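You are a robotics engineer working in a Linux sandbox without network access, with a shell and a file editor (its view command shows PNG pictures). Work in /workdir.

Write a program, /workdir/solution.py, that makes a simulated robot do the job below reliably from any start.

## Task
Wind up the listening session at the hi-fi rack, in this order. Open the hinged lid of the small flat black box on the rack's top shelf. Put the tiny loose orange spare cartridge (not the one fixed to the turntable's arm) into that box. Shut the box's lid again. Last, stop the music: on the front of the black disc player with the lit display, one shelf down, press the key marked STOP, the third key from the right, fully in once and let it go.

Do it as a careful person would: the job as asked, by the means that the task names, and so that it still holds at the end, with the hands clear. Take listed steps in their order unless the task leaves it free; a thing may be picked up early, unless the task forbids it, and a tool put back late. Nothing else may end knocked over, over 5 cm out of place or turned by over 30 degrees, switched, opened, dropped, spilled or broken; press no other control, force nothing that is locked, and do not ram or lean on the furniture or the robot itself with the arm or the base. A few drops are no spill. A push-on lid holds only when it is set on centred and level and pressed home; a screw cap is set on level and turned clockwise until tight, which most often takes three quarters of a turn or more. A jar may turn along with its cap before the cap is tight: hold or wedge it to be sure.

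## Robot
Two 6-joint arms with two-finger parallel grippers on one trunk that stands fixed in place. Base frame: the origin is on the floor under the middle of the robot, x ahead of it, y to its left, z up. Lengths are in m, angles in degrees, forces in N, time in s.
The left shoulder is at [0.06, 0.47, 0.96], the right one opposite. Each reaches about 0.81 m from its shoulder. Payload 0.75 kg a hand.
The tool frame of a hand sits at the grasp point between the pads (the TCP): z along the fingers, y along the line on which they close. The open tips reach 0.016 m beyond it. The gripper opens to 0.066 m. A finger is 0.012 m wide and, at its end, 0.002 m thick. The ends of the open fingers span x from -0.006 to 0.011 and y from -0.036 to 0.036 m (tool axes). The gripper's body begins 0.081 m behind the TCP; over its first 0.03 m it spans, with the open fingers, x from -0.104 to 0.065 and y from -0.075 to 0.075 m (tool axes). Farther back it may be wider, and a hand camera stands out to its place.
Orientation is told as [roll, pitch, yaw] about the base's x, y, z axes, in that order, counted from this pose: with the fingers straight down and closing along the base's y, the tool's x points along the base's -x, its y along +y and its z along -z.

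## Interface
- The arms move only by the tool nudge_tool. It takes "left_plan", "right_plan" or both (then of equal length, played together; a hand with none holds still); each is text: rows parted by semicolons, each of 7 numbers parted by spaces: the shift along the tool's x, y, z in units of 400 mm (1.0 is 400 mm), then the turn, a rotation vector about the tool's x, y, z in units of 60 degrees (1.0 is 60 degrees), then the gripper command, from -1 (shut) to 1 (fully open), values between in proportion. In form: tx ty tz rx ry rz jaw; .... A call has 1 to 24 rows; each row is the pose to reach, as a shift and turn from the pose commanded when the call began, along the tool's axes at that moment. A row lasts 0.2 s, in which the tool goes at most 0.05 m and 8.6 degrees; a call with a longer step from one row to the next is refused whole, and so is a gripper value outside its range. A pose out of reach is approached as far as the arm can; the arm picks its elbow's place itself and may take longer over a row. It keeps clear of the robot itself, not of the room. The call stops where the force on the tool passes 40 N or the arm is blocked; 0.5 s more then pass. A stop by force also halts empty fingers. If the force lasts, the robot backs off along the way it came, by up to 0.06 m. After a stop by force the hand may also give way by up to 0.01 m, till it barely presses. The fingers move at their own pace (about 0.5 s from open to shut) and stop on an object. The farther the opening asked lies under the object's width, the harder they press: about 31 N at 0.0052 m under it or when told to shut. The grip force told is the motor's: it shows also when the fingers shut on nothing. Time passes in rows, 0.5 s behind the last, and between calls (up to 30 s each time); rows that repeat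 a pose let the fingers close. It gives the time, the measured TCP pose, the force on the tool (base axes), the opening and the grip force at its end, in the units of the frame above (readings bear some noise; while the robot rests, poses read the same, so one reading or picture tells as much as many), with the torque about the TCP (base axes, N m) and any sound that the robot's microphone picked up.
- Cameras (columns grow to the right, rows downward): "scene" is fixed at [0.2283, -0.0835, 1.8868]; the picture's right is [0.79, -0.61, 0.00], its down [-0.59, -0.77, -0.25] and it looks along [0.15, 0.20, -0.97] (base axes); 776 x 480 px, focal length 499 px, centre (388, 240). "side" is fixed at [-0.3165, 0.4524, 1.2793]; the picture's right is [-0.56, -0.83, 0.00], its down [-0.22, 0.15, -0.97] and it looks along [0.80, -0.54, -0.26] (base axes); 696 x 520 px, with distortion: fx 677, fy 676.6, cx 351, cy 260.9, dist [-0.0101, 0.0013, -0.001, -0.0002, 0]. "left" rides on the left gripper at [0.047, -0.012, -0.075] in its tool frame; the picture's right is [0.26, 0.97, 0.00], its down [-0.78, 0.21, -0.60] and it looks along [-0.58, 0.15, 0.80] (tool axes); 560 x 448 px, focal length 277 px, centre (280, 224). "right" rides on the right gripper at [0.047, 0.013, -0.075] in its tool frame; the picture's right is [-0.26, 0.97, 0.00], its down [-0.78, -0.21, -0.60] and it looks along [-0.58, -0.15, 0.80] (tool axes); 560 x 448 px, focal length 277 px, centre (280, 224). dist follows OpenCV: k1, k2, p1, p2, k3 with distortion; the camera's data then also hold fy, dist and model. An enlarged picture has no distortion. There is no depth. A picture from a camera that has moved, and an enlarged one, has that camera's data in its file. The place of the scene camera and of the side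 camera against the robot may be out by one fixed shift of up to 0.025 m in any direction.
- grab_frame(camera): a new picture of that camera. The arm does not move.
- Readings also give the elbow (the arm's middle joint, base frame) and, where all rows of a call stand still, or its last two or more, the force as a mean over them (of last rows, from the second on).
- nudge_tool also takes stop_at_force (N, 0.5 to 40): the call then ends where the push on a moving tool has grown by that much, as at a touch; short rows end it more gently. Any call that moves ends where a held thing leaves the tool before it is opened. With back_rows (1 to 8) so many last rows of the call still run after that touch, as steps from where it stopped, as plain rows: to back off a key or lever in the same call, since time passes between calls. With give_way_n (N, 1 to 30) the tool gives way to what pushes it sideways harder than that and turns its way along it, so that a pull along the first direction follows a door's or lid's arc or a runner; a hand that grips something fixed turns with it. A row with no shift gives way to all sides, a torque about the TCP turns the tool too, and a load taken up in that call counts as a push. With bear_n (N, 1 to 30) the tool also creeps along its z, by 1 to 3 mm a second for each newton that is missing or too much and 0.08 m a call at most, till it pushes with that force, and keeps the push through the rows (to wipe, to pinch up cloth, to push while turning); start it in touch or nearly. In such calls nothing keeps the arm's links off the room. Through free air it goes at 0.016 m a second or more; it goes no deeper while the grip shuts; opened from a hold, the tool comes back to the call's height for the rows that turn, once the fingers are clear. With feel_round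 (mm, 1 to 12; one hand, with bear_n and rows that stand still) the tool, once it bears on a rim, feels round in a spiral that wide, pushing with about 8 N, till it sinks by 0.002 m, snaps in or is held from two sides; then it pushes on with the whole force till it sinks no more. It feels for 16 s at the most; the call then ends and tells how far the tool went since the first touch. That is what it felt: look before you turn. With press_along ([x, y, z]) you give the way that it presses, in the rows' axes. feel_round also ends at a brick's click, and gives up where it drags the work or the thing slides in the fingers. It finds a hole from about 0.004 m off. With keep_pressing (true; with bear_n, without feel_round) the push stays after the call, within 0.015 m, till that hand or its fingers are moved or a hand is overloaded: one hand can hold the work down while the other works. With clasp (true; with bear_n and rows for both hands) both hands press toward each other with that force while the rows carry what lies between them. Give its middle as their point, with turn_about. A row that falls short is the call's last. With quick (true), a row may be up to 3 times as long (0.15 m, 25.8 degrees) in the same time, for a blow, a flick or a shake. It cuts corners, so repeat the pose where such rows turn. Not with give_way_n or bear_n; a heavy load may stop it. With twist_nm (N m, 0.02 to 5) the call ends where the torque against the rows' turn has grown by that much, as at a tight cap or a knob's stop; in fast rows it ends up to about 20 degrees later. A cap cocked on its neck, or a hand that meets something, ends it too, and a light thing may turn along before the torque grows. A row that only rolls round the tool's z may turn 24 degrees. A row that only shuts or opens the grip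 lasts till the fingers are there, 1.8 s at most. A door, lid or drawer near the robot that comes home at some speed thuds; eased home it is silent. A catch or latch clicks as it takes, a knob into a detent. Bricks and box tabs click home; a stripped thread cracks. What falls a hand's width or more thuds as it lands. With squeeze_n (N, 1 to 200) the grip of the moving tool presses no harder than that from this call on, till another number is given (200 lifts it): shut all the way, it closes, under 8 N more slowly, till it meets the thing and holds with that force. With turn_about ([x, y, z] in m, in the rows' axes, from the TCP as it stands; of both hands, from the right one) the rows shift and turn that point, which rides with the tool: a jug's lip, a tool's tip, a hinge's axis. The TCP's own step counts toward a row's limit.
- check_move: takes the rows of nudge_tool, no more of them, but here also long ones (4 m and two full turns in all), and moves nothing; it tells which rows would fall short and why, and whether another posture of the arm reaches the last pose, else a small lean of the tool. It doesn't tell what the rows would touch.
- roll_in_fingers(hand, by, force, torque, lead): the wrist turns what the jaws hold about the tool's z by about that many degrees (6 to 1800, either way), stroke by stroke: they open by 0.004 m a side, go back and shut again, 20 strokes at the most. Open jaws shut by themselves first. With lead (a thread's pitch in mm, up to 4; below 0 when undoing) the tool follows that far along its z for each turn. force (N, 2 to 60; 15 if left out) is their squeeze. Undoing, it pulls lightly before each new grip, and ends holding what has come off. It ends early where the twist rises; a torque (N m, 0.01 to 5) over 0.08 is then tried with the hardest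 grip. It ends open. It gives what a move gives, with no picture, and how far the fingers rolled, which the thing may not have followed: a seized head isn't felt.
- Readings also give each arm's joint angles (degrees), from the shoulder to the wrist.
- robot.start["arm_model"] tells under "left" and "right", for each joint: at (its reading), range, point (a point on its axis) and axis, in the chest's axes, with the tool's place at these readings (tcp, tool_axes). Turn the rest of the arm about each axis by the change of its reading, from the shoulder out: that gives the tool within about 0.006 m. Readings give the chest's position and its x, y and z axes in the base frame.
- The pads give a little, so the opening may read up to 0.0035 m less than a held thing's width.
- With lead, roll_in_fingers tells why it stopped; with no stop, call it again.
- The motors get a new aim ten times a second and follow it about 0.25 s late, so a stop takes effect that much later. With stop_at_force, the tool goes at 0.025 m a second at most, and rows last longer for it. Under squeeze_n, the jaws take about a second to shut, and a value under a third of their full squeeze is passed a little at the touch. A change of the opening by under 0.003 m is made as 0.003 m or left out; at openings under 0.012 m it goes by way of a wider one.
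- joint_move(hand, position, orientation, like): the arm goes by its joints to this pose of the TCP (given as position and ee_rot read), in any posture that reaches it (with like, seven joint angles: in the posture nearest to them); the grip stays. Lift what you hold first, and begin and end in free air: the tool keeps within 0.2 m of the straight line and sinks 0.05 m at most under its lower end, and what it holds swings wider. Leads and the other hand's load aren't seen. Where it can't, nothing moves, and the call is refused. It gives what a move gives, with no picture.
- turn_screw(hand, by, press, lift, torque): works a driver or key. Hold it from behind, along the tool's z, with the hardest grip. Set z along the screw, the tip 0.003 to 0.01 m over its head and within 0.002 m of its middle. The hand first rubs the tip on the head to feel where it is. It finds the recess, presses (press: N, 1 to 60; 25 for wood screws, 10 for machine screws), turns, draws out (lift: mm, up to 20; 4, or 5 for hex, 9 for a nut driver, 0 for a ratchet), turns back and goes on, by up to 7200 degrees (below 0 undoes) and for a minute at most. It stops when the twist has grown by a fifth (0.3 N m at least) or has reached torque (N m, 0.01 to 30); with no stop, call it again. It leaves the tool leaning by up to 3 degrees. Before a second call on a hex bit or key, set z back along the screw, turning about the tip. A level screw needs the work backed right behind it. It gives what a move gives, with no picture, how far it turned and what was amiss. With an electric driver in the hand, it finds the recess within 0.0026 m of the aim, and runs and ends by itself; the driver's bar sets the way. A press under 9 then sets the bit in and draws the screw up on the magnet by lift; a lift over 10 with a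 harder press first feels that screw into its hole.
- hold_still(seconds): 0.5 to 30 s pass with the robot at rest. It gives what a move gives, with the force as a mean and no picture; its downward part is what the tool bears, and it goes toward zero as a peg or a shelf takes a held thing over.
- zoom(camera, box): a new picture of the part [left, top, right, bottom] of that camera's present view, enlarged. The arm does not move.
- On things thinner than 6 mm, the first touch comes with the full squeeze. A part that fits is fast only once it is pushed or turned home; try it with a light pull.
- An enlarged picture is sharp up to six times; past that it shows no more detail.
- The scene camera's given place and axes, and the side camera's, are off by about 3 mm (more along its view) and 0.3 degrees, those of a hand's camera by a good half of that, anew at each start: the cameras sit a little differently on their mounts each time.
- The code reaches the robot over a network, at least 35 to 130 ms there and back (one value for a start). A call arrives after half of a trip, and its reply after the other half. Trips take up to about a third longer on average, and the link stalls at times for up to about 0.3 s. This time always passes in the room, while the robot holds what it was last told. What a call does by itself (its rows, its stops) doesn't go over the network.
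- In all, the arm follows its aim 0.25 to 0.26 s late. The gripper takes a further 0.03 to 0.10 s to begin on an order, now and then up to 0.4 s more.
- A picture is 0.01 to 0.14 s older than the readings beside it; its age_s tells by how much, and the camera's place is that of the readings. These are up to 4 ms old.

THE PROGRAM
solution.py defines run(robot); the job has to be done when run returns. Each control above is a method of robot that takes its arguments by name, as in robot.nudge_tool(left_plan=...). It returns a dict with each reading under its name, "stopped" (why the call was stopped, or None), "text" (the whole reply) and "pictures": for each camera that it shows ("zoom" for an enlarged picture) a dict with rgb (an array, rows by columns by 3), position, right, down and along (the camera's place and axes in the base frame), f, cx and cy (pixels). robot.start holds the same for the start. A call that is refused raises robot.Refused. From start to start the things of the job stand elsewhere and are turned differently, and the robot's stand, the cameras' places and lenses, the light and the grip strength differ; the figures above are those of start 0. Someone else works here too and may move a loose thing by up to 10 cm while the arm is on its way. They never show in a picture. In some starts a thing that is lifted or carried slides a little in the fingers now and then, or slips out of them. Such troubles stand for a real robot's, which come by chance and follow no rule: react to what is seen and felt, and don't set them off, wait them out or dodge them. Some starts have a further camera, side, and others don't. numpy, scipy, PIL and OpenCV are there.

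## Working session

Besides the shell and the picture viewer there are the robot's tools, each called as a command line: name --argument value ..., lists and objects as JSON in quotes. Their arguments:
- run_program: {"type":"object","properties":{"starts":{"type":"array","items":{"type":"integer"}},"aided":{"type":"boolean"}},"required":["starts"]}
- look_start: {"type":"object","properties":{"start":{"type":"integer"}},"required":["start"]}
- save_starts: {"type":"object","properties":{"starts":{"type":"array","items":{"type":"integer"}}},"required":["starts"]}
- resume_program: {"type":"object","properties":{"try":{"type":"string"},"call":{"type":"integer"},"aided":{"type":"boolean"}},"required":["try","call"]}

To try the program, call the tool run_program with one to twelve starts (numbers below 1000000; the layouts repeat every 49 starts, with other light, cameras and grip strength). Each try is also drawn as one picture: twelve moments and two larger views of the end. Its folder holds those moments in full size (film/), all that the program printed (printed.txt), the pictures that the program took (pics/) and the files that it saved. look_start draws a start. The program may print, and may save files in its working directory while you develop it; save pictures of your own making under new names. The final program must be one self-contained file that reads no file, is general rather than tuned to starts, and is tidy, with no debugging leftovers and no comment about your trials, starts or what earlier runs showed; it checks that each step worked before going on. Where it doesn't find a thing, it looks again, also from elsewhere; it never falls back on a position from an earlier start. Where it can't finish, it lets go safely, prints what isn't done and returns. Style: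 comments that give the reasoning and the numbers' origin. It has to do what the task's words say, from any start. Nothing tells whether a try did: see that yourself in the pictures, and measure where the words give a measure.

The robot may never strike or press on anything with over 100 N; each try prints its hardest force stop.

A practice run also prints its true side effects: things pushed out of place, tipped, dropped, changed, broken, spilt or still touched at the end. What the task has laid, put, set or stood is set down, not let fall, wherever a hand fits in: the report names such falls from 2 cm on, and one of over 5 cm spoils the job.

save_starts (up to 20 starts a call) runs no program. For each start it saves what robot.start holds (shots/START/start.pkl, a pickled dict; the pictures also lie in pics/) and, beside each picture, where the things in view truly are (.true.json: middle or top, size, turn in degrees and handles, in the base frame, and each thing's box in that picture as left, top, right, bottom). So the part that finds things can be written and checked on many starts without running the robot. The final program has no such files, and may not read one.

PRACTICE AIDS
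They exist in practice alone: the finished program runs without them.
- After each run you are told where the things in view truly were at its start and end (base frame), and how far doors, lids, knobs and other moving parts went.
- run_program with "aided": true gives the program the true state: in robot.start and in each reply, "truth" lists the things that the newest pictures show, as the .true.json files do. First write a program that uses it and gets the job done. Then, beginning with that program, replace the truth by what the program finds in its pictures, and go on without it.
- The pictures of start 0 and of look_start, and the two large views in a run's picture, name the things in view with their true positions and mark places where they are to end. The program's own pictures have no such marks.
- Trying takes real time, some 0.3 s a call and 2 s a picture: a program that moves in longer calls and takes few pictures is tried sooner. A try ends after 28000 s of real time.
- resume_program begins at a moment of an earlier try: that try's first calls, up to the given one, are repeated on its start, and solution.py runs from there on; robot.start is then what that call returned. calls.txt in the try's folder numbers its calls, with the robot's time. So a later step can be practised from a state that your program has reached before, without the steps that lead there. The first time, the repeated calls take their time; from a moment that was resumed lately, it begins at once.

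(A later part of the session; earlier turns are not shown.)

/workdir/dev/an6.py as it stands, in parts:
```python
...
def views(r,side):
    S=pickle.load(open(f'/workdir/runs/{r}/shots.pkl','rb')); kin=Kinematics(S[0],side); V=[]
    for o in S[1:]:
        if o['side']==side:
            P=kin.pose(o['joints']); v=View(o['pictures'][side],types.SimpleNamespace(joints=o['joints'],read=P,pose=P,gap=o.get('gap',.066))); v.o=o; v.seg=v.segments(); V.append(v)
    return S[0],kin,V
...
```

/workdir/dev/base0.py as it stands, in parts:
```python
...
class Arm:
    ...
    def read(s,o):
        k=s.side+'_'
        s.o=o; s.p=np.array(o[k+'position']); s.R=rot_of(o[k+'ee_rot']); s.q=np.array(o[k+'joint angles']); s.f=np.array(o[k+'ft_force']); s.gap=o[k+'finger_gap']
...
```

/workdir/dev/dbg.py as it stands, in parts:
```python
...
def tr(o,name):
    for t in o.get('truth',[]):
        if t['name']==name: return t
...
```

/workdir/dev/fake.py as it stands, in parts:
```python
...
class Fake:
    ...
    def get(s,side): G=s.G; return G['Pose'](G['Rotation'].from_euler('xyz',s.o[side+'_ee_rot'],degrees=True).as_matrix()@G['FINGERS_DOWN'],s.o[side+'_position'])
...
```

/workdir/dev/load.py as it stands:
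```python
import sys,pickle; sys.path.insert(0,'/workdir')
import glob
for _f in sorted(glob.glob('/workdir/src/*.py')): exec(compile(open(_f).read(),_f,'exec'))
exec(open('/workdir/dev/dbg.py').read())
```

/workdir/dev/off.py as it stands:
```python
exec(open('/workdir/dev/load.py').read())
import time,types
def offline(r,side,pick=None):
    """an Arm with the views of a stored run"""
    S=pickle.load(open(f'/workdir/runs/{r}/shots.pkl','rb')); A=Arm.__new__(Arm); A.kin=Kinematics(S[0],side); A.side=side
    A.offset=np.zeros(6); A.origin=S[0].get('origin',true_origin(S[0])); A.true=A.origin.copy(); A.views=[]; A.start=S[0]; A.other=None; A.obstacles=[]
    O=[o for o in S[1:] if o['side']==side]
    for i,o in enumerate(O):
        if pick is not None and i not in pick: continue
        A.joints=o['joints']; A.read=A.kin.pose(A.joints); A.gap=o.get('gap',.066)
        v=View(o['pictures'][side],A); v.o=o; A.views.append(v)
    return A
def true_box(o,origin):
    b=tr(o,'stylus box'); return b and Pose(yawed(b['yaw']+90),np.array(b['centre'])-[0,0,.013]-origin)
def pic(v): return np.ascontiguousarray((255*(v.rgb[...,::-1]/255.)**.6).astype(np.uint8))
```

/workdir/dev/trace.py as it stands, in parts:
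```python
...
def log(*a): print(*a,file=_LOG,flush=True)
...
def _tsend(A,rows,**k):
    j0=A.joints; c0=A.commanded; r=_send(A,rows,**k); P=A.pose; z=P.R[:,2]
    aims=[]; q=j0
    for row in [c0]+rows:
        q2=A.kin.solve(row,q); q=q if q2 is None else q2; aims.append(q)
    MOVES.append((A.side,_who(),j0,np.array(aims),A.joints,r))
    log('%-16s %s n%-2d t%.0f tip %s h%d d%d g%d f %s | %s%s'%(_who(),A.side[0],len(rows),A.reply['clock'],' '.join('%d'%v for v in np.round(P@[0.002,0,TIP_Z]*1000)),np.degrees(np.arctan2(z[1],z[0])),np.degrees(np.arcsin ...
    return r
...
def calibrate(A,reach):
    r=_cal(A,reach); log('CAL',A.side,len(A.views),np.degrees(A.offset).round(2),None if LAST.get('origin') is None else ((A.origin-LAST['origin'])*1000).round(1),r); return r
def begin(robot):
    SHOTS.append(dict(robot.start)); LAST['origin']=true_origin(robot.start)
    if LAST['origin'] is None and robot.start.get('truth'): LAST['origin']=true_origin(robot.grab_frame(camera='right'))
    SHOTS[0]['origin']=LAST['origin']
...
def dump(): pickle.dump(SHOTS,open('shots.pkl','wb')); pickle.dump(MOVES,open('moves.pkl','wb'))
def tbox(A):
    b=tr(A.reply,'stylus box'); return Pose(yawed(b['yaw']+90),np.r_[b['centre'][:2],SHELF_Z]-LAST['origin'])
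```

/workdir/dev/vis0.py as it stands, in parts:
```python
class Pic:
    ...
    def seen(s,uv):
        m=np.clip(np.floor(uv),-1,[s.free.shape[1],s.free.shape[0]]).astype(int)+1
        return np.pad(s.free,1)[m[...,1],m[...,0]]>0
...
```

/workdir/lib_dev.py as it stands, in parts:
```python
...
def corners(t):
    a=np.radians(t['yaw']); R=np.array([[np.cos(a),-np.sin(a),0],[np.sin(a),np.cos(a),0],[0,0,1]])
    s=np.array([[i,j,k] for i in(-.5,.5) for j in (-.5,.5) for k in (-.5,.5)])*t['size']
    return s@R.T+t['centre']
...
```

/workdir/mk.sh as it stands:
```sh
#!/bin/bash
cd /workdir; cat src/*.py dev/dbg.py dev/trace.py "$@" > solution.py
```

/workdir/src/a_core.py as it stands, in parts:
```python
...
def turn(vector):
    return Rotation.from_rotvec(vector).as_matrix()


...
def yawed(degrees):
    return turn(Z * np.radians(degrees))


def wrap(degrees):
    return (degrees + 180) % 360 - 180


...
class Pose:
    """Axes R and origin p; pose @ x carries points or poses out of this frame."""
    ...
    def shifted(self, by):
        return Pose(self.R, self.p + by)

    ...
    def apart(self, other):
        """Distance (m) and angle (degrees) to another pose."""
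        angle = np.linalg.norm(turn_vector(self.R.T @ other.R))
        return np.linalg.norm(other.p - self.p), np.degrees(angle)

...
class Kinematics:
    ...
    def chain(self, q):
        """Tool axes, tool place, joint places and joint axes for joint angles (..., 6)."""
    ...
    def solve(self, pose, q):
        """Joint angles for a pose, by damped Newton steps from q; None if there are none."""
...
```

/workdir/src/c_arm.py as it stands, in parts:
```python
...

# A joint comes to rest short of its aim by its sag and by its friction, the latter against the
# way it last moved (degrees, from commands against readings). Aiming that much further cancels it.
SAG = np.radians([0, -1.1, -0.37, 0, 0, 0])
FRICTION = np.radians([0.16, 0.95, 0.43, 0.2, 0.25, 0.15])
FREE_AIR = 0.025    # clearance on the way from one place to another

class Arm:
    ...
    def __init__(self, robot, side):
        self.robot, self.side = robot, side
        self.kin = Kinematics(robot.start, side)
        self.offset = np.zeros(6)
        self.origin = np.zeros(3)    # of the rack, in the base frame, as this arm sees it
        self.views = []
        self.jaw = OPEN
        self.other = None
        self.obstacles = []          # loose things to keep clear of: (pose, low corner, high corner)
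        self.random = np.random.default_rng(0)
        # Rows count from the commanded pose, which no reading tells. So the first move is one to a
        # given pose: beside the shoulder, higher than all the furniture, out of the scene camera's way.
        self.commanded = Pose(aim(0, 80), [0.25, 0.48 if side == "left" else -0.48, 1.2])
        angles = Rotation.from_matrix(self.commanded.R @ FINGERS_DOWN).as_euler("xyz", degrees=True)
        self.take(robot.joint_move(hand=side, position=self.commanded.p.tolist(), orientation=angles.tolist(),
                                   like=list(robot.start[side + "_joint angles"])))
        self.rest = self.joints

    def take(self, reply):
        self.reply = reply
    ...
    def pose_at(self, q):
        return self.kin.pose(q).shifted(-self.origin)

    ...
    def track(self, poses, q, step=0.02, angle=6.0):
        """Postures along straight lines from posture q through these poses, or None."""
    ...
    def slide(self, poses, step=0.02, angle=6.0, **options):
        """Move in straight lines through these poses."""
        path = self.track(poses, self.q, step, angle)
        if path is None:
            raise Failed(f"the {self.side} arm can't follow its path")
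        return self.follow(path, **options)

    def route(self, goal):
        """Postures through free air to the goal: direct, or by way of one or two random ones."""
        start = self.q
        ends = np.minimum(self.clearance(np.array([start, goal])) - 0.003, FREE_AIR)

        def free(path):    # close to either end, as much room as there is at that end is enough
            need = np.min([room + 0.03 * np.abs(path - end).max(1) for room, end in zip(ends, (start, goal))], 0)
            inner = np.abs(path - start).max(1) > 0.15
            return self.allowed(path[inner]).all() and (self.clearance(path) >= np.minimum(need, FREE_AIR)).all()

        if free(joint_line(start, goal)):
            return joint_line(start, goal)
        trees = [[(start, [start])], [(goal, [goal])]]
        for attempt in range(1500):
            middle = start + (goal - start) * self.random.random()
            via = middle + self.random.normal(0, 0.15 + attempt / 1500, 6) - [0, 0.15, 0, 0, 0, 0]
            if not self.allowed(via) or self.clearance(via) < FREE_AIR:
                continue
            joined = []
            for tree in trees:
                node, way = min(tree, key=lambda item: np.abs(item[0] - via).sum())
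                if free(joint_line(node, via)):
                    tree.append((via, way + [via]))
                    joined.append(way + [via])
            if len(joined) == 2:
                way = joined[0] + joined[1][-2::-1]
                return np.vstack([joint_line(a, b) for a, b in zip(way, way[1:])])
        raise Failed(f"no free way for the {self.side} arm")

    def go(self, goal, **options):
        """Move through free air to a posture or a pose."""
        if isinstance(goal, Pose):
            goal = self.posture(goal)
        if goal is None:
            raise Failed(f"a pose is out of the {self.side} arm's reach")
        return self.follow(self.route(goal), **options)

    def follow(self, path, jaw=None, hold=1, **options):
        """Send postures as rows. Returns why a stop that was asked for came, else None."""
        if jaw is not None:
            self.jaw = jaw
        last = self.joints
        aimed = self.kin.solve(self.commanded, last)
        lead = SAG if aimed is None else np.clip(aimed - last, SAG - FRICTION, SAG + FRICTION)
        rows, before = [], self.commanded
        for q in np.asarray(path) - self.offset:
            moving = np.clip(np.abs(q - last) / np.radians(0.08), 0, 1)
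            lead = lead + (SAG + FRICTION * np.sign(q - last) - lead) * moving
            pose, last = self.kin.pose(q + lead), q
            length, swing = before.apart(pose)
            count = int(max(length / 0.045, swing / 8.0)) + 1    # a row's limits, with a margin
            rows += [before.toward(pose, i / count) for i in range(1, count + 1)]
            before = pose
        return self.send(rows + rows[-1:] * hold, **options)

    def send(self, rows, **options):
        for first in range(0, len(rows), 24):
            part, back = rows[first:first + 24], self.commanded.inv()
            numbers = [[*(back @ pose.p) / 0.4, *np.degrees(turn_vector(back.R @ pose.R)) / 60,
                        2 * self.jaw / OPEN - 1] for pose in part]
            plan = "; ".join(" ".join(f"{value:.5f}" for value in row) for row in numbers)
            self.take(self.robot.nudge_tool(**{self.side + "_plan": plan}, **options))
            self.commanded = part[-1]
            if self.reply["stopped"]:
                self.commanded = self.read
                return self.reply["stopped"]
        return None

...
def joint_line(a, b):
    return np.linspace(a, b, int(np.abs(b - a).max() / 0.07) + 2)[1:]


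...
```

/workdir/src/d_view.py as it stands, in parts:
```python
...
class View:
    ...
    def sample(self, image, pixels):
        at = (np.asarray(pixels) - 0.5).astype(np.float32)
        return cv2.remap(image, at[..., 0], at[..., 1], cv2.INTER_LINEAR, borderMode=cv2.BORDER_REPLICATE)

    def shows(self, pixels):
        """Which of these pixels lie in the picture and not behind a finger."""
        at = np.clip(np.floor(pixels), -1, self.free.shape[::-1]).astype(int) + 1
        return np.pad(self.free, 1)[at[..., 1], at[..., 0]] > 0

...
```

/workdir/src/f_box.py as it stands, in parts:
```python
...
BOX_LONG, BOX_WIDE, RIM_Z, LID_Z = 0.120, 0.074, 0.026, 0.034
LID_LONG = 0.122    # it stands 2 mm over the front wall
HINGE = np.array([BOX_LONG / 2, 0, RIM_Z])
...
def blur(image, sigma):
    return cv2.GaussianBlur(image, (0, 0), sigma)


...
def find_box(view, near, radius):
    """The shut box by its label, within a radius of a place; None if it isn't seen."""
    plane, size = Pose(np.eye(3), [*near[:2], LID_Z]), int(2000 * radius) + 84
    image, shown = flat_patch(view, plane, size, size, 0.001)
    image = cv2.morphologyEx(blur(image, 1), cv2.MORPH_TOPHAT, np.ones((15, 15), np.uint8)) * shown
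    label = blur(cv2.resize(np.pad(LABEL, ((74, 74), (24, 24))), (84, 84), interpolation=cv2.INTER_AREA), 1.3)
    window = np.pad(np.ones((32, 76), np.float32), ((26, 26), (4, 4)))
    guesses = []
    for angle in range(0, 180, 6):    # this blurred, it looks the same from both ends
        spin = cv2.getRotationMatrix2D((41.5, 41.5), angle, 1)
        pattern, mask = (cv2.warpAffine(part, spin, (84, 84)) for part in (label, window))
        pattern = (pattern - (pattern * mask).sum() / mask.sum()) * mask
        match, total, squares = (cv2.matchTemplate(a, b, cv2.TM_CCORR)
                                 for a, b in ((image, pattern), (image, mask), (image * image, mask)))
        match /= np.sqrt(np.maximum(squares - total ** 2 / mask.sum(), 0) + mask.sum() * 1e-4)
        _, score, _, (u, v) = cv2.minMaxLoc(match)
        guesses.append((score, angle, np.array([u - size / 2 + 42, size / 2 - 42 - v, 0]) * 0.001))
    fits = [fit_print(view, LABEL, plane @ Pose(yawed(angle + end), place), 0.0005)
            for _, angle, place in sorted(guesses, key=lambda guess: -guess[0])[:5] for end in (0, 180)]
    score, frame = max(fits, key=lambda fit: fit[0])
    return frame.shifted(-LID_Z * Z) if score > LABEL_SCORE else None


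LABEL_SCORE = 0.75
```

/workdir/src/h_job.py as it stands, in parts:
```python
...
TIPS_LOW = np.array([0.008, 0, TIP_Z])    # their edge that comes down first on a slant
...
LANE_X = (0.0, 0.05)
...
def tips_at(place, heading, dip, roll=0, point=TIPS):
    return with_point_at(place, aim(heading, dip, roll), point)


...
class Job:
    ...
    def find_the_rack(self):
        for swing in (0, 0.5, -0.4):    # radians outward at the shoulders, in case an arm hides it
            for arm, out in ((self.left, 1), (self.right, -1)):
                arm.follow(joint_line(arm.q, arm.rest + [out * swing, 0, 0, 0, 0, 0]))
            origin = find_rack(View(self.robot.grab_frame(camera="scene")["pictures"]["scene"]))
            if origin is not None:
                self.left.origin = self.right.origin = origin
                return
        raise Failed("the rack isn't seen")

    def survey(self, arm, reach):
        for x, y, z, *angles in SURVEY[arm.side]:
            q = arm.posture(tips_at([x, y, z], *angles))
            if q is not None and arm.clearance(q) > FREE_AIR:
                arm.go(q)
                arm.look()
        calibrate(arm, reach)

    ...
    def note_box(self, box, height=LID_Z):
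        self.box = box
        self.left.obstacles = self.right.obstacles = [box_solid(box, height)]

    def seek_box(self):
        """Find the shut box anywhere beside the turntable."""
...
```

```bash
cd /workdir; cat dev/p3.py; python3 - <<'E'
import re
s=open('src/c_arm.py').read()
s=s.replace('''# A joint comes to rest short of its aim by its sag and by its friction, the latter against the
# way it last moved (degrees, from commands against readings). Aiming that much further cancels it.
SAG = np.radians([0, -1.1, -0.37, 0, 0, 0])
FRICTION = np.radians([0.16, 0.95, 0.43, 0.2, 0.25, 0.15])
''','''# A joint comes to rest short of its aim by its sag and by its friction, the latter against the
# way it last moved (degrees, from commands against readings). Aiming that much further cancels it.
SAG = np.radians([0, -2.7, -0.7, 0, 0, 0])    # for each metre that the wrist is out from the shoulder
FRICTION = np.radians([0.13, 0.83, 0.43, 0.2, 0.27, 0.16])
''')
s=s.replace('''        self.rest = self.joints

''','''        self.rest = self.goal = self.joints
        self.way = np.zeros(6)       # in which each joint last moved, from -1 to 1
        self.trim = np.zeros(6)      # what is left of the lag near the present posture

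''')
s=s.replace('''        path = self.track(poses, self.q, step, angle)
''','''        path = self.track(poses, self.goal + self.offset, step, angle)
''')
s=s.replace('''        start = self.q
        ends''','''        start = self.goal + self.offset
        ends''')
s=s.replace('''        return self.follow(self.route(goal), **options)
''','''        self.trim = np.zeros(6)
        return self.follow(self.route(goal), **options)

    def settle(self):
        """In free air, take up what the joints are still off their goal, till the TCP is within 1 mm."""
        for _ in range(3):
            if self.kin.pose(self.goal).apart(self.kin.pose(self.joints))[0] < 0.001:
                return
            error = self.goal - self.joints
            self.trim = np.clip(self.trim + error, -0.015, 0.015)
            self.way = np.where(np.abs(error) > np.radians(0.05), np.sign(error), self.way)
            self.follow([self.goal + self.offset])
''')
s=s.replace('''        last = self.joints
        aimed = self.kin.solve(self.commanded, last)
        lead = SAG if aimed is None else np.clip(aimed - last, SAG - FRICTION, SAG + FRICTION)
        rows, before = [], self.commanded
        for q in np.asarray(path) - self.offset:
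            moving = np.clip(np.abs(q - last) / np.radians(0.08), 0, 1)
            lead = lead + (SAG + FRICTION * np.sign(q - last) - lead) * moving
            pose, last = self.kin.pose(q + lead), q
''','''        rows, before = [], self.commanded
        for q in np.asarray(path) - self.offset:
            change, self.goal = q - self.goal, q
            self.way = self.way + (np.sign(change) - self.way) * np.clip(np.abs(change) / np.radians(0.08), 0, 1)
            places = self.kin.chain(q)[2]
            out = np.linalg.norm((places[4] - places[1])[:2])
            pose = self.kin.pose(q + SAG * out + FRICTION * self.way + self.trim)
''')
s=s.replace('''                self.commanded = self.read
''','''                self.commanded, self.goal = self.read, self.joints
''')
open('src/c_arm.py','w').write(s)
s=open('src/h_job.py').read()
s=s.replace("arm.follow(joint_line(arm.q, arm.rest + [out * swing, 0, 0, 0, 0, 0]))","arm.follow(joint_line(arm.goal, arm.rest + [out * swing, 0, 0, 0, 0, 0]))")
open('src/h_job.py','w').write(s)
s=open('dev/trace.py').read()
s=s.replace("A.reply.get('sound') or A.reply.get('sounds') or '')","' '.join(l for l in A.reply['text'].split('\\n') if l and not l.startswith(('left_','right_','chest','clock','stopped')))[:160])")
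open('dev/trace.py','w').write(s)
E
cat > dev/p3.py <<'E'

def probe(robot):
    J=Job(robot); arm=J.left; J.find_the_rack(); J.survey(arm,0.04); J.seek_box()
    print(arm.reply['text'][-300:])
    sign=1 if wrap(-90-J.box.yaw)>0 else -1
    for dip,roll,depth,n in ((62,3,.013,3),(62,6,.013,3),(62,0,.013,3),(70,3,.013,3)):
        for s in (sign,-sign):
            h=-66-s*24
            arm.go(tips_at(J.box.p+(LID_Z+.025)*Z-0.015*yawed(h)[:,0],h,62,0,TIPS_LOW),jaw=0.06)
            box=tbox(arm); J.note_box(box); log('TEST',dip,roll,depth,s); r=-s*roll
            arm.slide([tips_at(box.p+(LID_Z+.006)*Z,h,dip,0,TIPS_LOW)],step=0.008); arm.settle()
            sunk=(LID_Z-depth)*Z
            arm.slide([tips_at(box.p+sunk,h,dip,0,TIPS_LOW)],step=0.008)
            first=int(box.p[0]<0.025)
            for i in range(n):
                p=np.array([LANE_X[(first+i)%2],0.076,0]); hh=h+s*48*(i+1)/n
                P=arm.pose_at(arm.goal+arm.offset)
                arm.slide(([Pose(P.R@yawed(r),P.p)] if i==0 else [])+[tips_at(p+sunk,hh,dip,r,TIPS_LOW)],step=0.008,angle=4)
            arm.slide([tips_at(p+(LID_Z+.025)*Z,hh,dip,0,TIPS_LOW)])
            J.note_box(tbox(arm))
def run(robot):
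    begin(robot)
    try: probe(robot)
    finally: dump()
E
./mk.sh dev/p3.py; python3 dev/fake.py 2 5
```

```text
def probe(robot):
    J=Job(robot); L=J.left; J.find_the_rack(); J.survey(L,0.04)
    J.seek_box(); J.hover_over_box(-45)
    for dip,depth,per,mid in ((55,.008,3,-60),(62,.006,3,-60),(70,.008,3,-55),(50,.008,3,-60),(55,.016,3,-60),(55,.008,5,-60),(90,.008,3,50),(90,.016,3,50)):
        for angle in (-45,45):
            box=tbox(L); h=mid-angle/2; J.note_box(box)
            P=lambda p,a,z: tips_at(np.r_[p[:2],LID_Z+z],h+a,dip,0,TIPS_LOW if dip<80 else TIPS)
            q=L.posture(P(box.p,0,.025))
            if q is None or L.clearance(q)<0.003: log('RES skip',dip,q is not None and L.clearance(q)); continue
            L.go(q,jaw=0.06); L.slide([P(box.p,0,.006),P(box.p,0,-depth)],step=.008)
            first=int(box.p[0]<0.025); fix=0; p=box.p
            for i in range(per):
                fix+=p[1]-(L.pose@TIPS_LOW)[1]
                p=np.array([LANE_X[(first+i)%2],LANE_Y,0]); L.slide([P(p+fix*Y,angle*(i+1)/per,-depth)],step=.008,angle=4)
            L.slide([P(L.pose@TIPS_LOW,angle,.025)])
            b=tbox(L); log('RES',dip,depth,per,angle,'->',round(wrap(b.yaw-box.yaw)),(b.p*1000).round(),'fix',round(fix*1000))
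def run(robot):
    begin(robot)
    try: probe(robot)
    finally: dump()
.1, 0.9, 0.4]
right_ft_torque: [-0.02, -0.02, 0.01]
right_finger_gap: 0.066
right_grip_force: 0.1
right_joint angles: [61.0, 28.0, 0.0, 34.4, 0.1, 118.3, 60.8]
right_elbow: [0.154, -0.3009, 1.1971]
chest position: [0.0001, -0.0, 0.9598]
chest axes: [[1.0, 0.0, 0.0], [0.0, 1.0, 0.0], [0.0, 0.0, 1.0]]
2 [-0.1 -0.1] rows 482 1.7s
e: [1.1, -0.6, -0.3]
right_ft_torque: [-0.01, -0.06, -0.01]
right_finger_gap: 0.066
right_grip_force: 0.0
right_joint angles: [0.0, -19.2, 0.0, 90.7, 0.1, 109.0, 0.1]
right_elbow: [0.0178, -0.47, 1.263]
chest position: [-0.0, 0.0, 0.96]
chest axes: [[1.0, 0.0, 0.0], [0.0, 1.0, 0.0], [0.0, 0.0, 1.0]]
5 [-0.15  0.05] rows 475 2.2s
```

run_program --starts '[2,5]' --aided true

```text
start 2: the program ran to its end; ended at 152 s after 87 calls; force stops 0; side effects: none; picture: runs/023_start2/film.png
truly, at the start (base frame, m): stylus box lid middle [0.392, 0.167, 0.916], turned to -0.0 degrees (shut 0.0, open 105.0); spare cartridge middle [0.357, -0.18, 0.893], turned -90.0 degrees; stylus box middle [0.391, 0.167, 0.899], turned 85.0 degrees; disc player stop key middle [0.398, -0.258, 0.701], slid to -0.0 (shut 0.0, open 0.002); brass weight middle [0.415, 0.036, 0.986], turned -90.0 degrees; black turntable speed key middle [0.415, -0.271, 0.98], slid to -0.0 (shut 0.0, open 0.002); black turntable start key middle [0.415, -0.311, 0.98], slid to -0.0 (shut 0.0, open 0.002); turntable lid middle [0.571, -0.146, 1.028], turned to -0.0 degrees (shut 0.0, open 75.0); record middle [0.59, -0.096, 0.995], turned -90.0 degrees; black turntable platter middle [0.59, -0.096, 0.981], turned to -0.0 degrees (shut 0.0, open 360.0); black turntable middle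 [0.577, -0.146, 0.952], turned -90.0 degrees
truly, at the end (base frame, m): stylus box lid middle [0.393, 0.177, 0.916], turned to -0.0 degrees (shut 0.0, open 105.0); spare cartridge middle [0.357, -0.18, 0.893], turned -90.0 degrees; stylus box middle [0.392, 0.177, 0.899], turned 88.0 degrees; disc player stop key middle [0.398, -0.258, 0.701], slid to -0.0 (shut 0.0, open 0.002); brass weight middle [0.415, 0.036, 0.986], turned -90.0 degrees; black turntable start key middle [0.415, -0.311, 0.98], slid to -0.0 (shut 0.0, open 0.002); disc tray middle [0.491, -0.025, 0.726], slid to 0.0 (shut 0.0, open 0.15); black turntable platter middle [0.59, -0.096, 0.981], turned to 0.0 degrees (shut 0.0, open 360.0); record middle [0.59, -0.096, 0.995], turned -90.0 degrees; black turntable speed key middle [0.415, -0.271, 0.98], slid to -0.0 (shut 0.0, open 0.002); black turntable middle [0.577, -0.146, 0.952], turned -90.0 degrees; turntable lid middle [0.571, -0.146, 1.028], turned to -0.0 degrees (shut 0.0, open 75.0); disc player open key middle [0.398, -0.13, 0.701], slid to -0.0 (shut 0.0, open 0.002)
truly, parts that move: stylus box lid turns from 0 (shut) to 105 (open) degrees: -0 at the start, -0 to -0 on the way, -0 at the end; disc player stop key slides from 0 (shut) to 2 (open) mm: -0 at the start, -0 to -0 on the way, -0 at the end; black turntable speed key slides from 0 (shut) to 2 (open) mm: -0 at the start, -0 to -0 on the way, -0 at the end; black turntable start key slides from 0 (shut) to 2 (open) mm: -0 at the start, -0 to -0 on the way, -0 at the end; turntable lid turns from 0 (shut) to 75 (open) degrees: -0 at the start, -0 to -0 on the way, -0 at the end; black turntable platter turns from 0 (shut) to 360 (open) degrees: -0 at the start, -0 to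 -0 on the way, 0 at the end; disc player open key slides from 0 (shut) to 2 (open) mm: -0 at the start, -0 to -0 on the way, -0 at the end; disc tray slides from 0 (shut) to 150 (open) mm: 0 at the start, 0 to 0 on the way, 0 at the end
gap: 0.066
right_grip_force: 0.1
right_joint angles: [-3.5, -30.1, 0.0, 91.3, 0.5, 110.3, -3.3]
right_elbow: [-0.039, -0.4642, 1.249]
left joints allow a turn about the tool's z of: [190.0, -150.0]
chest position: [0.0001, -0.0, 0.9598]
chest axes: [[1.0, 0.0, 0.0], [0.0, 1.0, 0.0], [0.0, 0.0, 1.0]]

start 5: the program ran to its end; ended at 152 s after 93 calls; force stops 2, the hardest at 45 N; side effects: stylus box was pushed out of place; picture: runs/023_start5/film.png
truly, at the start (base frame, m): stylus box lid middle [0.388, 0.315, 0.916], turned to -0.0 degrees (shut 0.0, open 105.0); spare cartridge middle [0.307, -0.03, 0.893], turned -90.0 degrees; stylus box middle [0.389, 0.315, 0.899], turned -83.0 degrees; disc player stop key middle [0.348, -0.108, 0.701], slid to -0.0 (shut 0.0, open 0.002); brass weight middle [0.365, 0.186, 0.986], turned -90.0 degrees; fir cone middle [0.401, -0.728, 0.967], turned -96.0 degrees; black turntable start key middle [0.365, -0.161, 0.98], slid to -0.0 (shut 0.0, open 0.002); black turntable speed key middle [0.365, -0.121, 0.98], slid to -0.0 (shut 0.0, open 0.002); record middle [0.54, 0.054, 0.995], turned -90.0 degrees; black turntable platter middle [0.54, 0.054, 0.981], turned to -0.0 degrees (shut 0.0, open 360.0); fir cone middle [0.349, -0.855, 0.965], turned 76.0 degrees; black turntable cue lever middle [0.582, -0.176, 0.985], turned to -0.0 degrees (shut 0.0, open 50.0)
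truly, at the end (base frame, m): stylus box lid middle [0.379, 0.317, 0.916], turned to -0.0 degrees (shut 0.0, open 105.0); spare cartridge middle [0.307, -0.03, 0.893], turned -90.0 degrees; stylus box middle [0.38, 0.318, 0.899], turned -52.0 degrees; disc player stop key middle [0.348, -0.108, 0.701], slid to -0.0 (shut 0.0, open 0.002); brass weight middle [0.365, 0.186, 0.986], turned -90.0 degrees; black turntable platter middle [0.54, 0.054, 0.981], turned to -0.0 degrees (shut 0.0, open 360.0); record middle [0.54, 0.054, 0.995], turned -90.0 degrees; black turntable middle [0.527, 0.004, 0.952], turned -90.0 degrees; turntable lid middle [0.521, 0.004, 1.028], turned to -0.0 degrees (shut 0.0, open 75.0); fir cone middle [0.401, -0.728, 0.967], turned -96.0 degrees; disc player open key middle [0.348, 0.02, 0.701], slid to -0.0 (shut 0.0, open 0.002); black turntable start key middle [0.365, -0.161, 0.98], slid to -0.0 (shut 0.0, open 0.002); disc player play key middle [0.348, -0.03, 0.701], slid to -0.0 (shut 0.0, open 0.002); black turntable speed key middle [0.365, -0.121, 0.98], slid to -0.0 (shut 0.0, open 0.002); disc player middle [0.525, 0.0, 0.698], turned -90.0 degrees; fir cone middle [0.4, -0.09, 0.789], turned -88.0 degrees
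truly, parts that move: stylus box lid turns from 0 (shut) to 105 (open) degrees: -0 at the start, -0 to -0 on the way, -0 at the end; disc player stop key slides from 0 (shut) to 2 (open) mm: -0 at the start, -0 to -0 on the way, -0 at the end; black turntable start key slides from 0 (shut) to 2 (open) mm: -0 at the start, -0 to -0 on the way, -0 at the end; black turntable speed key slides from 0 (shut) to 2 (open) mm: -0 at the start, -0 to -0 on the way, -0 at the end; black turntable platter turns from 0 (shut) to 360 (open) degrees: -0 at the start, -0 to -0 on the way, -0 at the end; black turntable cue lever turns from 0 (shut) to 50 (open) degrees: -0 at the start, -0 to -0 on the way, -0 at the end; turntable lid turns from 0 (shut) to 75 (open) degrees: -0 at the start, -0 to -0 on the way, -0 at the end; disc player open key slides from 0 (shut) to 2 (open) mm: -0 at the start, -0 to -0 on the way, -0 at the end
nger_gap: 0.066
right_grip_force: 0.1
right_joint angles: [-3.5, -30.4, 0.0, 91.5, 0.6, 109.8, -3.3]
right_elbow: [-0.0401, -0.464, 1.249]
left joints allow a turn about the tool's z of: [180.0, -160.0]
chest position: [-0.0, 0.0, 0.96]
chest axes: [[1.0, 0.0, 0.0], [0.0, 1.0, 0.0], [0.0, 0.0, 1.0]]
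```

```bash
cd /workdir; sed -i "s/'chest','clock','stopped')/'chest','clock','stopped','left joints','right joints')/" dev/trace.py; cat > tr.sh <<'E'
#!/bin/bash
# tr.sh run [regex of lines to keep]
grep -E "${2:-.}" /workdir/runs/$1/trace.txt | sed -E 's/ \| c [-0-9 ]*y[-0-9]* t[0-9]+//; s/(left|right) joints allow.*//; s/  +/ /g' 
E
for r in 023_start2 023_start5; do ./tr.sh $r 'TEST|probe|CAL' | awk '/TEST|CAL/{print;n=0;next}{n++; if($0~/n[0-9]+/ && $8<45) print $6,$7,$8,$9,$10,"f",$13,$14,$15,"box",$18,$19,$21,$25,$26,$27}' | head -64; done
```

```text
CAL left 7 [-1.02 0.31 0.31 2.34 -2.75 1.38] [13. -2.5 -7.5] 1.4591851850691566
TEST 62 3 0.013 1
12 68 43 h-90 d62 f -8 7 0 box 13 73 y175   
14 67 43 h-89 d61 f -9 6 0 box 13 73 y175   
14 68 43 h-89 d62 f -5 2 1 box 13 73 y175   
12 68 40 h-90 d61 f 13 -8 0 box 13 73 y175   
15 65 40 h-88 d60 f 7 0 26 box 15 70 y176   
52 63 40 h-73 d59 f -11 4 14 box 51 67 y-169   
10 70 41 h-56 d59 f 12 -6 11 box 6 73 y-155   
55 67 41 h-42 d59 f -12 6 11 box 45 72 y-150   
TEST 62 3 0.013 -1
48 73 43 h-42 d62 f -10 7 0 box 44 77 y-149   
52 69 40 h-41 d59 f 4 -2 21 box 48 74 y-149   
8 69 42 h-55 d59 f 11 -7 8 box 4 79 y-157   
51 62 41 h-72 d60 f -11 4 13 box 45 79 y-160   
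6 67 42 h-85 d59 f 12 -7 11 box 18 76 y178   
TEST 62 6 0.013 1
11 74 42 h-90 d62 f -2 3 3 box 12 79 y178   
14 73 44 h-89 d61 f -5 1 1 box 12 79 y178   
11 75 41 h-90 d62 f 11 -6 -2 box 12 79 y178   
14 68 40 h-87 d60 f 5 1 24 box 13 76 y179   
53 64 41 h-72 d60 f -11 6 10 box 47 76 y-176   
10 69 41 h-55 d59 f 13 -7 9 box -1 84 y-169   
56 65 42 h-42 d59 f -11 5 10 box 38 81 y-164   
TEST 62 6 0.013 -1
41 80 43 h-42 d62 f -8 8 0 box 38 84 y-162   
46 76 40 h-41 d59 f 2 0 22 box 41 81 y-162   
8 69 43 h-56 d59 f 12 -5 10 box 3 81 y-169   
51 64 42 h-72 d59 f -14 5 12 box 45 83 y-172   
6 68 43 h-86 d60 f 12 -6 12 box 10 89 y177   
TEST 62 0 0.013 1
3 87 43 h-90 d62 f 1 0 6 box 4 91 y176   
5 86 43 h-89 d62 f -10 7 0 box 4 91 y176   
7 82 41 h-87 d60 f 1 3 24 box 6 87 y177   
54 65 40 h-72 d60 f -10 8 13 box 52 65 y-176   
11 69 41 h-55 d59 f 12 -5 11 box 11 63 y-171   
57 65 40 h-42 d59 f -12 7 9 box 58 57 y-157   
TEST 62 0 0.013 -1
60 59 43 h-42 d61 f -9 7 0 box 56 62 y-157   
63 55 40 h-41 d59 f 4 -1 19 box 60 58 y-156   
8 69 41 h-56 d59 f 7 -6 7 box 6 74 y-171   
51 63 40 h-73 d60 f -14 4 10 box 50 72 y178   
6 68 41 h-86 d60 f 12 -6 9 box 7 81 y170   
TEST 70 3 0.013 1
2 77 43 h-89 d70 f -10 8 -2 box 2 83 y169   
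4 74 40 h-86 d68 f 5 0 27 box 3 80 y169   
53 64 39 h-72 d68 f -12 5 12 box 51 68 y-175   
10 69 40 h-55 d67 f 12 -6 9 box 7 72 y-160   
56 67 40 h-41 d67 f -13 6 10 box 48 69 y-151   
TEST 70 3 0.013 -1
52 69 43 h-41 d70 f -10 9 -2 box 48 72 y-149   
56 65 39 h-41 d67 f 3 -2 22 box 51 68 y-149   
9 67 40 h-56 d67 f 13 -6 11 box 4 77 y-158   
49 62 40 h-73 d67 f -13 5 11 box 43 79 y-162   
6 68 41 h-84 d68 f 13 -7 10 box 17 82 y178   
CAL left 7 [-0.69 0. 0. 1.76 1.17 -2.46] [-4. 0. -4.] 1.3392623345717407
TEST 62 3 0.013 -1
66 67 44 h-41 d61 f -5 2 4 box 61 71 y7   
63 67 42 h-42 d62 f -9 3 -2 box 61 71 y7   
65 68 41 h-42 d62 f 13 -4 0 box 61 71 y7   
64 68 42 h-41 d62 f 1 0 -9 box 61 71 y7   
70 65 40 h-40 d59 f -5 4 25 box 65 68 y7   
12 69 41 h-53 d59 f 15 -6 16 box 16 75 y-2   
52 64 40 h-71 d59 f -19 0 20 box 55 75 y-8   
9 67 42 h-83 d60 f 16 -4 19 box 15 80 y-18   
TEST 62 3 0.013 1
6 79 42 h-90 d62 f 1 1 7 box 7 84 y-18   
7 78 43 h-90 d61 f -9 1 0 box 7 84 y-18   
7 80 43 h-90 d62 f -12 0 -3 box 7 84 y-18   
8 78 43 h-89 d61 f 12 -2 -1 box 7 84 y-18   
11 75 40 h-86 d60 f 0 6 38 box 9 80 y-17   
55 66 40 h-71 d60 f -14 5 20 box 53 70 y-1   
13 69 40 h-54 d58 f 14 -2 16 box 10 72 y15   
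59 68 40 h-40 d59 f -14 5 16 box 55 71 y28   
TEST 62 6 0.013 -1
55 70 41 h-42 d62 f -12 4 1 box 52 73 y28   
56 70 42 h-41 d62 f 2 0 -9 box 52 73 y28   
61 66 40 h-41 d59 f -4 4 28 box 56 69 y29   
12 67 42 h-53 d58 f 14 -5 18 box 7 77 y18   
53 63 41 h-71 d59 f -19 1 19 box 47 78 y13   
11 66 43 h-82 d60 f 17 -5 21 box 11 82 y-3   
TEST 62 6 0.013 1
1 81 41 h-90 d62 f 1 0 7 box 2 85 y-3   
1 78 43 h-91 d61 f -12 0 -2 box 2 85 y-3   
3 81 42 h-89 d62 f 14 -3 0 box 2 85 y-3   
2 79 43 h-89 d61 f -12 2 -2 box 2 85 y-3   
7 74 40 h-86 d60 f 2 3 5 box 5 80 y-2 STOP stopped in
58 67 40 h-70 d60 f -15 4 12 box 45 76 y4   
13 69 40 h-53 d59 f 15 -1 12 box -2 77 y16   
61 69 41 h-39 d59 f -15 6 13 box 41 75 y26   
TEST 62 0 0.013 -1
44 73 43 h-42 d62 f -9 3 -2 box 39 76 y26   
50 70 40 h-41 d59 f -4 2 27 box 44 74 y27   
12 68 40 h-54 d59 f 14 -6 13 box 7 74 y15   
55 65 40 h-71 d60 f -19 2 18 box 50 73 y1   
13 68 41 h-83 d60 f 20 -5 16 box 26 81 y0   
TEST 62 0 0.013 1
19 76 41 h-91 d61 f -4 0 1 box 21 82 y0   
22 77 44 h-89 d62 f 0 0 -7 box 21 82 y0   
21 78 42 h-89 d61 f 1 -1 4 box 21 82 y0   
25 74 40 h-87 d60 f 0 6 38 box 25 78 y1   
55 66 40 h-71 d60 f -16 7 22 box 54 65 y6   
14 70 41 h-53 d59 f 16 0 18 box 16 65 y15   
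59 68 40 h-41 d59 f -18 6 20 box 62 62 y28   
TEST 70 3 0.013 -1
64 61 42 h-43 d69 f -11 4 -2 box 59 66 y28   
70 59 39 h-40 d67 f 0 0 29 box 64 63 y28   
13 66 40 h-53 d66 f 14 -6 17 box 8 73 y15   
54 62 40 h-71 d67 f -20 2 19 box 48 75 y8   
10 64 41 h-81 d67 f 14 -4 19 box 8 80 y-4   
TEST 70 3 0.013 1
0 77 42 h-90 d70 f -12 3 -2 box 0 83 y-5   
5 74 39 h-86 d68 f 2 1 4 box 3 80 y-4 STOP stopped in
55 66 39 h-70 d68 f -18 7 21 box 52 72 y9   
14 69 39 h-53 d67 f 15 0 19 box 10 73 y24   
60 68 39 h-41 d67 f -18 5 20 box 54 71 y38   
```

```bash
cd /workdir; python3 - <<'E'
s=open('src/f_box.py').read()
s=s.replace('''    return frame.shifted(-LID_Z * Z) if score > LABEL_SCORE else None


LABEL_SCORE = 0.75
''','''    return frame.shifted(-LID_Z * Z) if score > 0.75 else None


def lid_frame(angle):
    """The lid in the box's frame, opened by this angle; its origin is on the hinge."""
    return Pose(turn(Y * np.radians(angle)), HINGE)


def outline(corners, pitch=0.008):
    """Points along a chain of straight edges, and the direction of the edge at each."""
    points, ways = [], []
    for a, b in zip(np.array(corners[:-1]), np.array(corners[1:])):
        count = int(np.linalg.norm(b - a) / pitch)
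        points += list(a + (b - a) * ((np.arange(count) + 0.5) / count)[:, None])
        ways += [(b - a) / np.linalg.norm(b - a)] * count
    return np.array([points, ways])


def three_sides(back, front, half, z):
    return outline([(back, half, z), (front, half, z), (front, -half, z), (back, -half, z)])


RIM_EDGES = np.hstack([three_sides(BOX_LONG / 2, inset - BOX_LONG / 2, BOX_WIDE / 2 - inset, RIM_Z)
                       for inset in (0, WALL)])
LID_EDGES = np.hstack([three_sides(-0.02, -LID_LONG, BOX_WIDE / 2, z) for z in (0, LID_Z - RIM_Z)])


def edge_fit(view, edges, R, p, sigma):
    """How well these edges lie on edges of the picture, from -1 to 1, for each pose (R[i], p[i])."""
    grey = blur(view.log.mean(-1), sigma)
    slope = np.dstack(np.gradient(grey)[::-1]) * sigma
    points, ways = (part @ np.swapaxes(R, -1, -2) for part in edges)
    points = points + p[:, None]
    pixels = view.pixels(points)
    along = view.pixels(points + 0.001 * ways) - pixels
    along /= np.linalg.norm(along, axis=-1, keepdims=True)
    slope = np.vstack([view.sample(slope, pixels[i:i + 30000]) for i in range(0, len(p), 30000)])
    whole, lengthwise = (slope ** 2).sum(-1), (slope * along).sum(-1) ** 2
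    fit = (whole - 3 * lengthwise) / (whole + 0.02 ** 2)    # steps under some 5 % in brightness count little
    return (np.maximum(fit, -0.5) * view.shows(pixels)).mean(1)


def find_open_box(view, near, reach):
    """The open box by its rim, within this reach along x of a pose; None if it isn't seen."""
    best = np.array([*near.p[:2], near.yaw])
    for spans, steps, sigma in (((reach, 0.02, 12), (0.002, 0.002, 3), 1.5), ((0.002, 0.002, 2), (5e-4, 5e-4, 0.5), 1)):
        grid = np.meshgrid(*[np.arange(-span, span + step / 2, step) for span, step in zip(spans, steps)])
        tried = best + np.stack(grid, -1).reshape(-1, 3)
        R = Rotation.from_euler("z", tried[:, 2:], degrees=True).as_matrix()
        fit = edge_fit(view, RIM_EDGES, R, tried * [1, 1, 0], sigma)
        best = tried[fit.argmax()]
    view.fit = fit.max()
    return Pose(yawed(best[2]), best * [1, 1, 0]) if fit.max() > 0.3 else None


def lid_angle(views, box):
    """How far the lid of this box stands open, by the edges of the lid in these pictures."""
    angles = np.arange(0, 106.0)
    lids = [box @ lid_frame(angle) for angle in angles]
    R, p = np.array([lid.R for lid in lids]), np.array([lid.p for lid in lids])
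    fit = np.mean([edge_fit(view, LID_EDGES, R, p, 1.5) for view in views], 0)
    views[0].lid = fit
    return angles[fit.argmax()]
''')
s=s.replace("LID_LONG = 0.122 ","WALL = 0.004        # thickness of its walls and floor\nLID_LONG = 0.122 ")
open('src/f_box.py','w').write(s)
E
cat > dev/e12.py <<'E'
exec(open('/workdir/dev/off.py').read())
r=sys.argv[1]; A=offline(r,'left'); calibrate(A,0.03); calibrate(A,0.01); out=[]
for i,v in enumerate(A.views):
    l=tr(v.o,'stylus box lid')
    if not l or l['now']<3: continue
    T=true_box(v.o,A.true); t=time.time(); b=find_open_box(v,Pose(yawed(-90),[0.05,0.068,0]),0.05); bb=b or T; a=lid_angle([v],bb)
    f=v.lid.copy(); f[max(0,int(a)-8):int(a)+9]=-1
    print(i,v.o['who'],'true',(T.p*1000).round(),round(T.yaw),l['now'],'| found',b and ((b.p*1000).round(1),round(b.yaw,1)),'fit %.2f lid %d %.2f next %.2f@%d  %.1fs'%(v.fit,a,v.lid.max(),f.max(),f.argmax(),time.time()-t))
    im=pic(v)
    for P in (bb@RIM_EDGES[0],(bb@lid_frame(a))@LID_EDGES[0]):
        for u in v.pixels(P): cv2.circle(im,tuple(np.clip(u,-999,999).astype(int)),1,(0,255,0),-1)
    out.append(im)
while len(out)%3: out.append(out[0]*0)
cv2.imwrite('pics/m.png',np.vstack([np.hstack(out[i:i+3]) for i in range(0,len(out),3)]))
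E
python3 dev/e12.py 020_start5
```

```text
13 probe:790 true [51. 75.  1.] -93 26.8 | found (array([54.5, 70. , -0. ]), np.float64(-92.5)) fit 0.82 lid 28 0.45 next 0.42@1  0.4s
14 probe:791 true [53. 71.  0.] -92 12.2 | found (array([54., 66., -0.]), np.float64(-93.5)) fit 0.44 lid 13 0.53 next 0.33@0  0.3s
15 probe:797 true [55. 67.  0.] -90 90.0 | found (array([57., 65., -0.]), np.float64(-90.0)) fit 0.72 lid 2 0.60 next 0.59@92  0.3s
16 probe:800 true [55. 67.  0.] -90 90.0 | found (array([57., 66., -0.]), np.float64(-90.0)) fit 0.79 lid 2 0.57 next 0.46@91  0.3s
17 probe:800 true [55. 67.  0.] -90 90.0 | found (array([57. , 66.5, -0. ]), np.float64(-89.5)) fit 0.83 lid 1 0.48 next 0.44@34  0.3s
18 probe:800 true [55. 67.  0.] -90 90.0 | found (array([57., 67., -0.]), np.float64(-90.0)) fit 0.87 lid 92 0.34 next 0.23@0  0.3s
19 probe:800 true [55. 67.  0.] -90 90.0 | found (array([56. , 66.5, -0. ]), np.float64(-90.5)) fit 0.85 lid 89 0.50 next 0.42@0  0.3s
```

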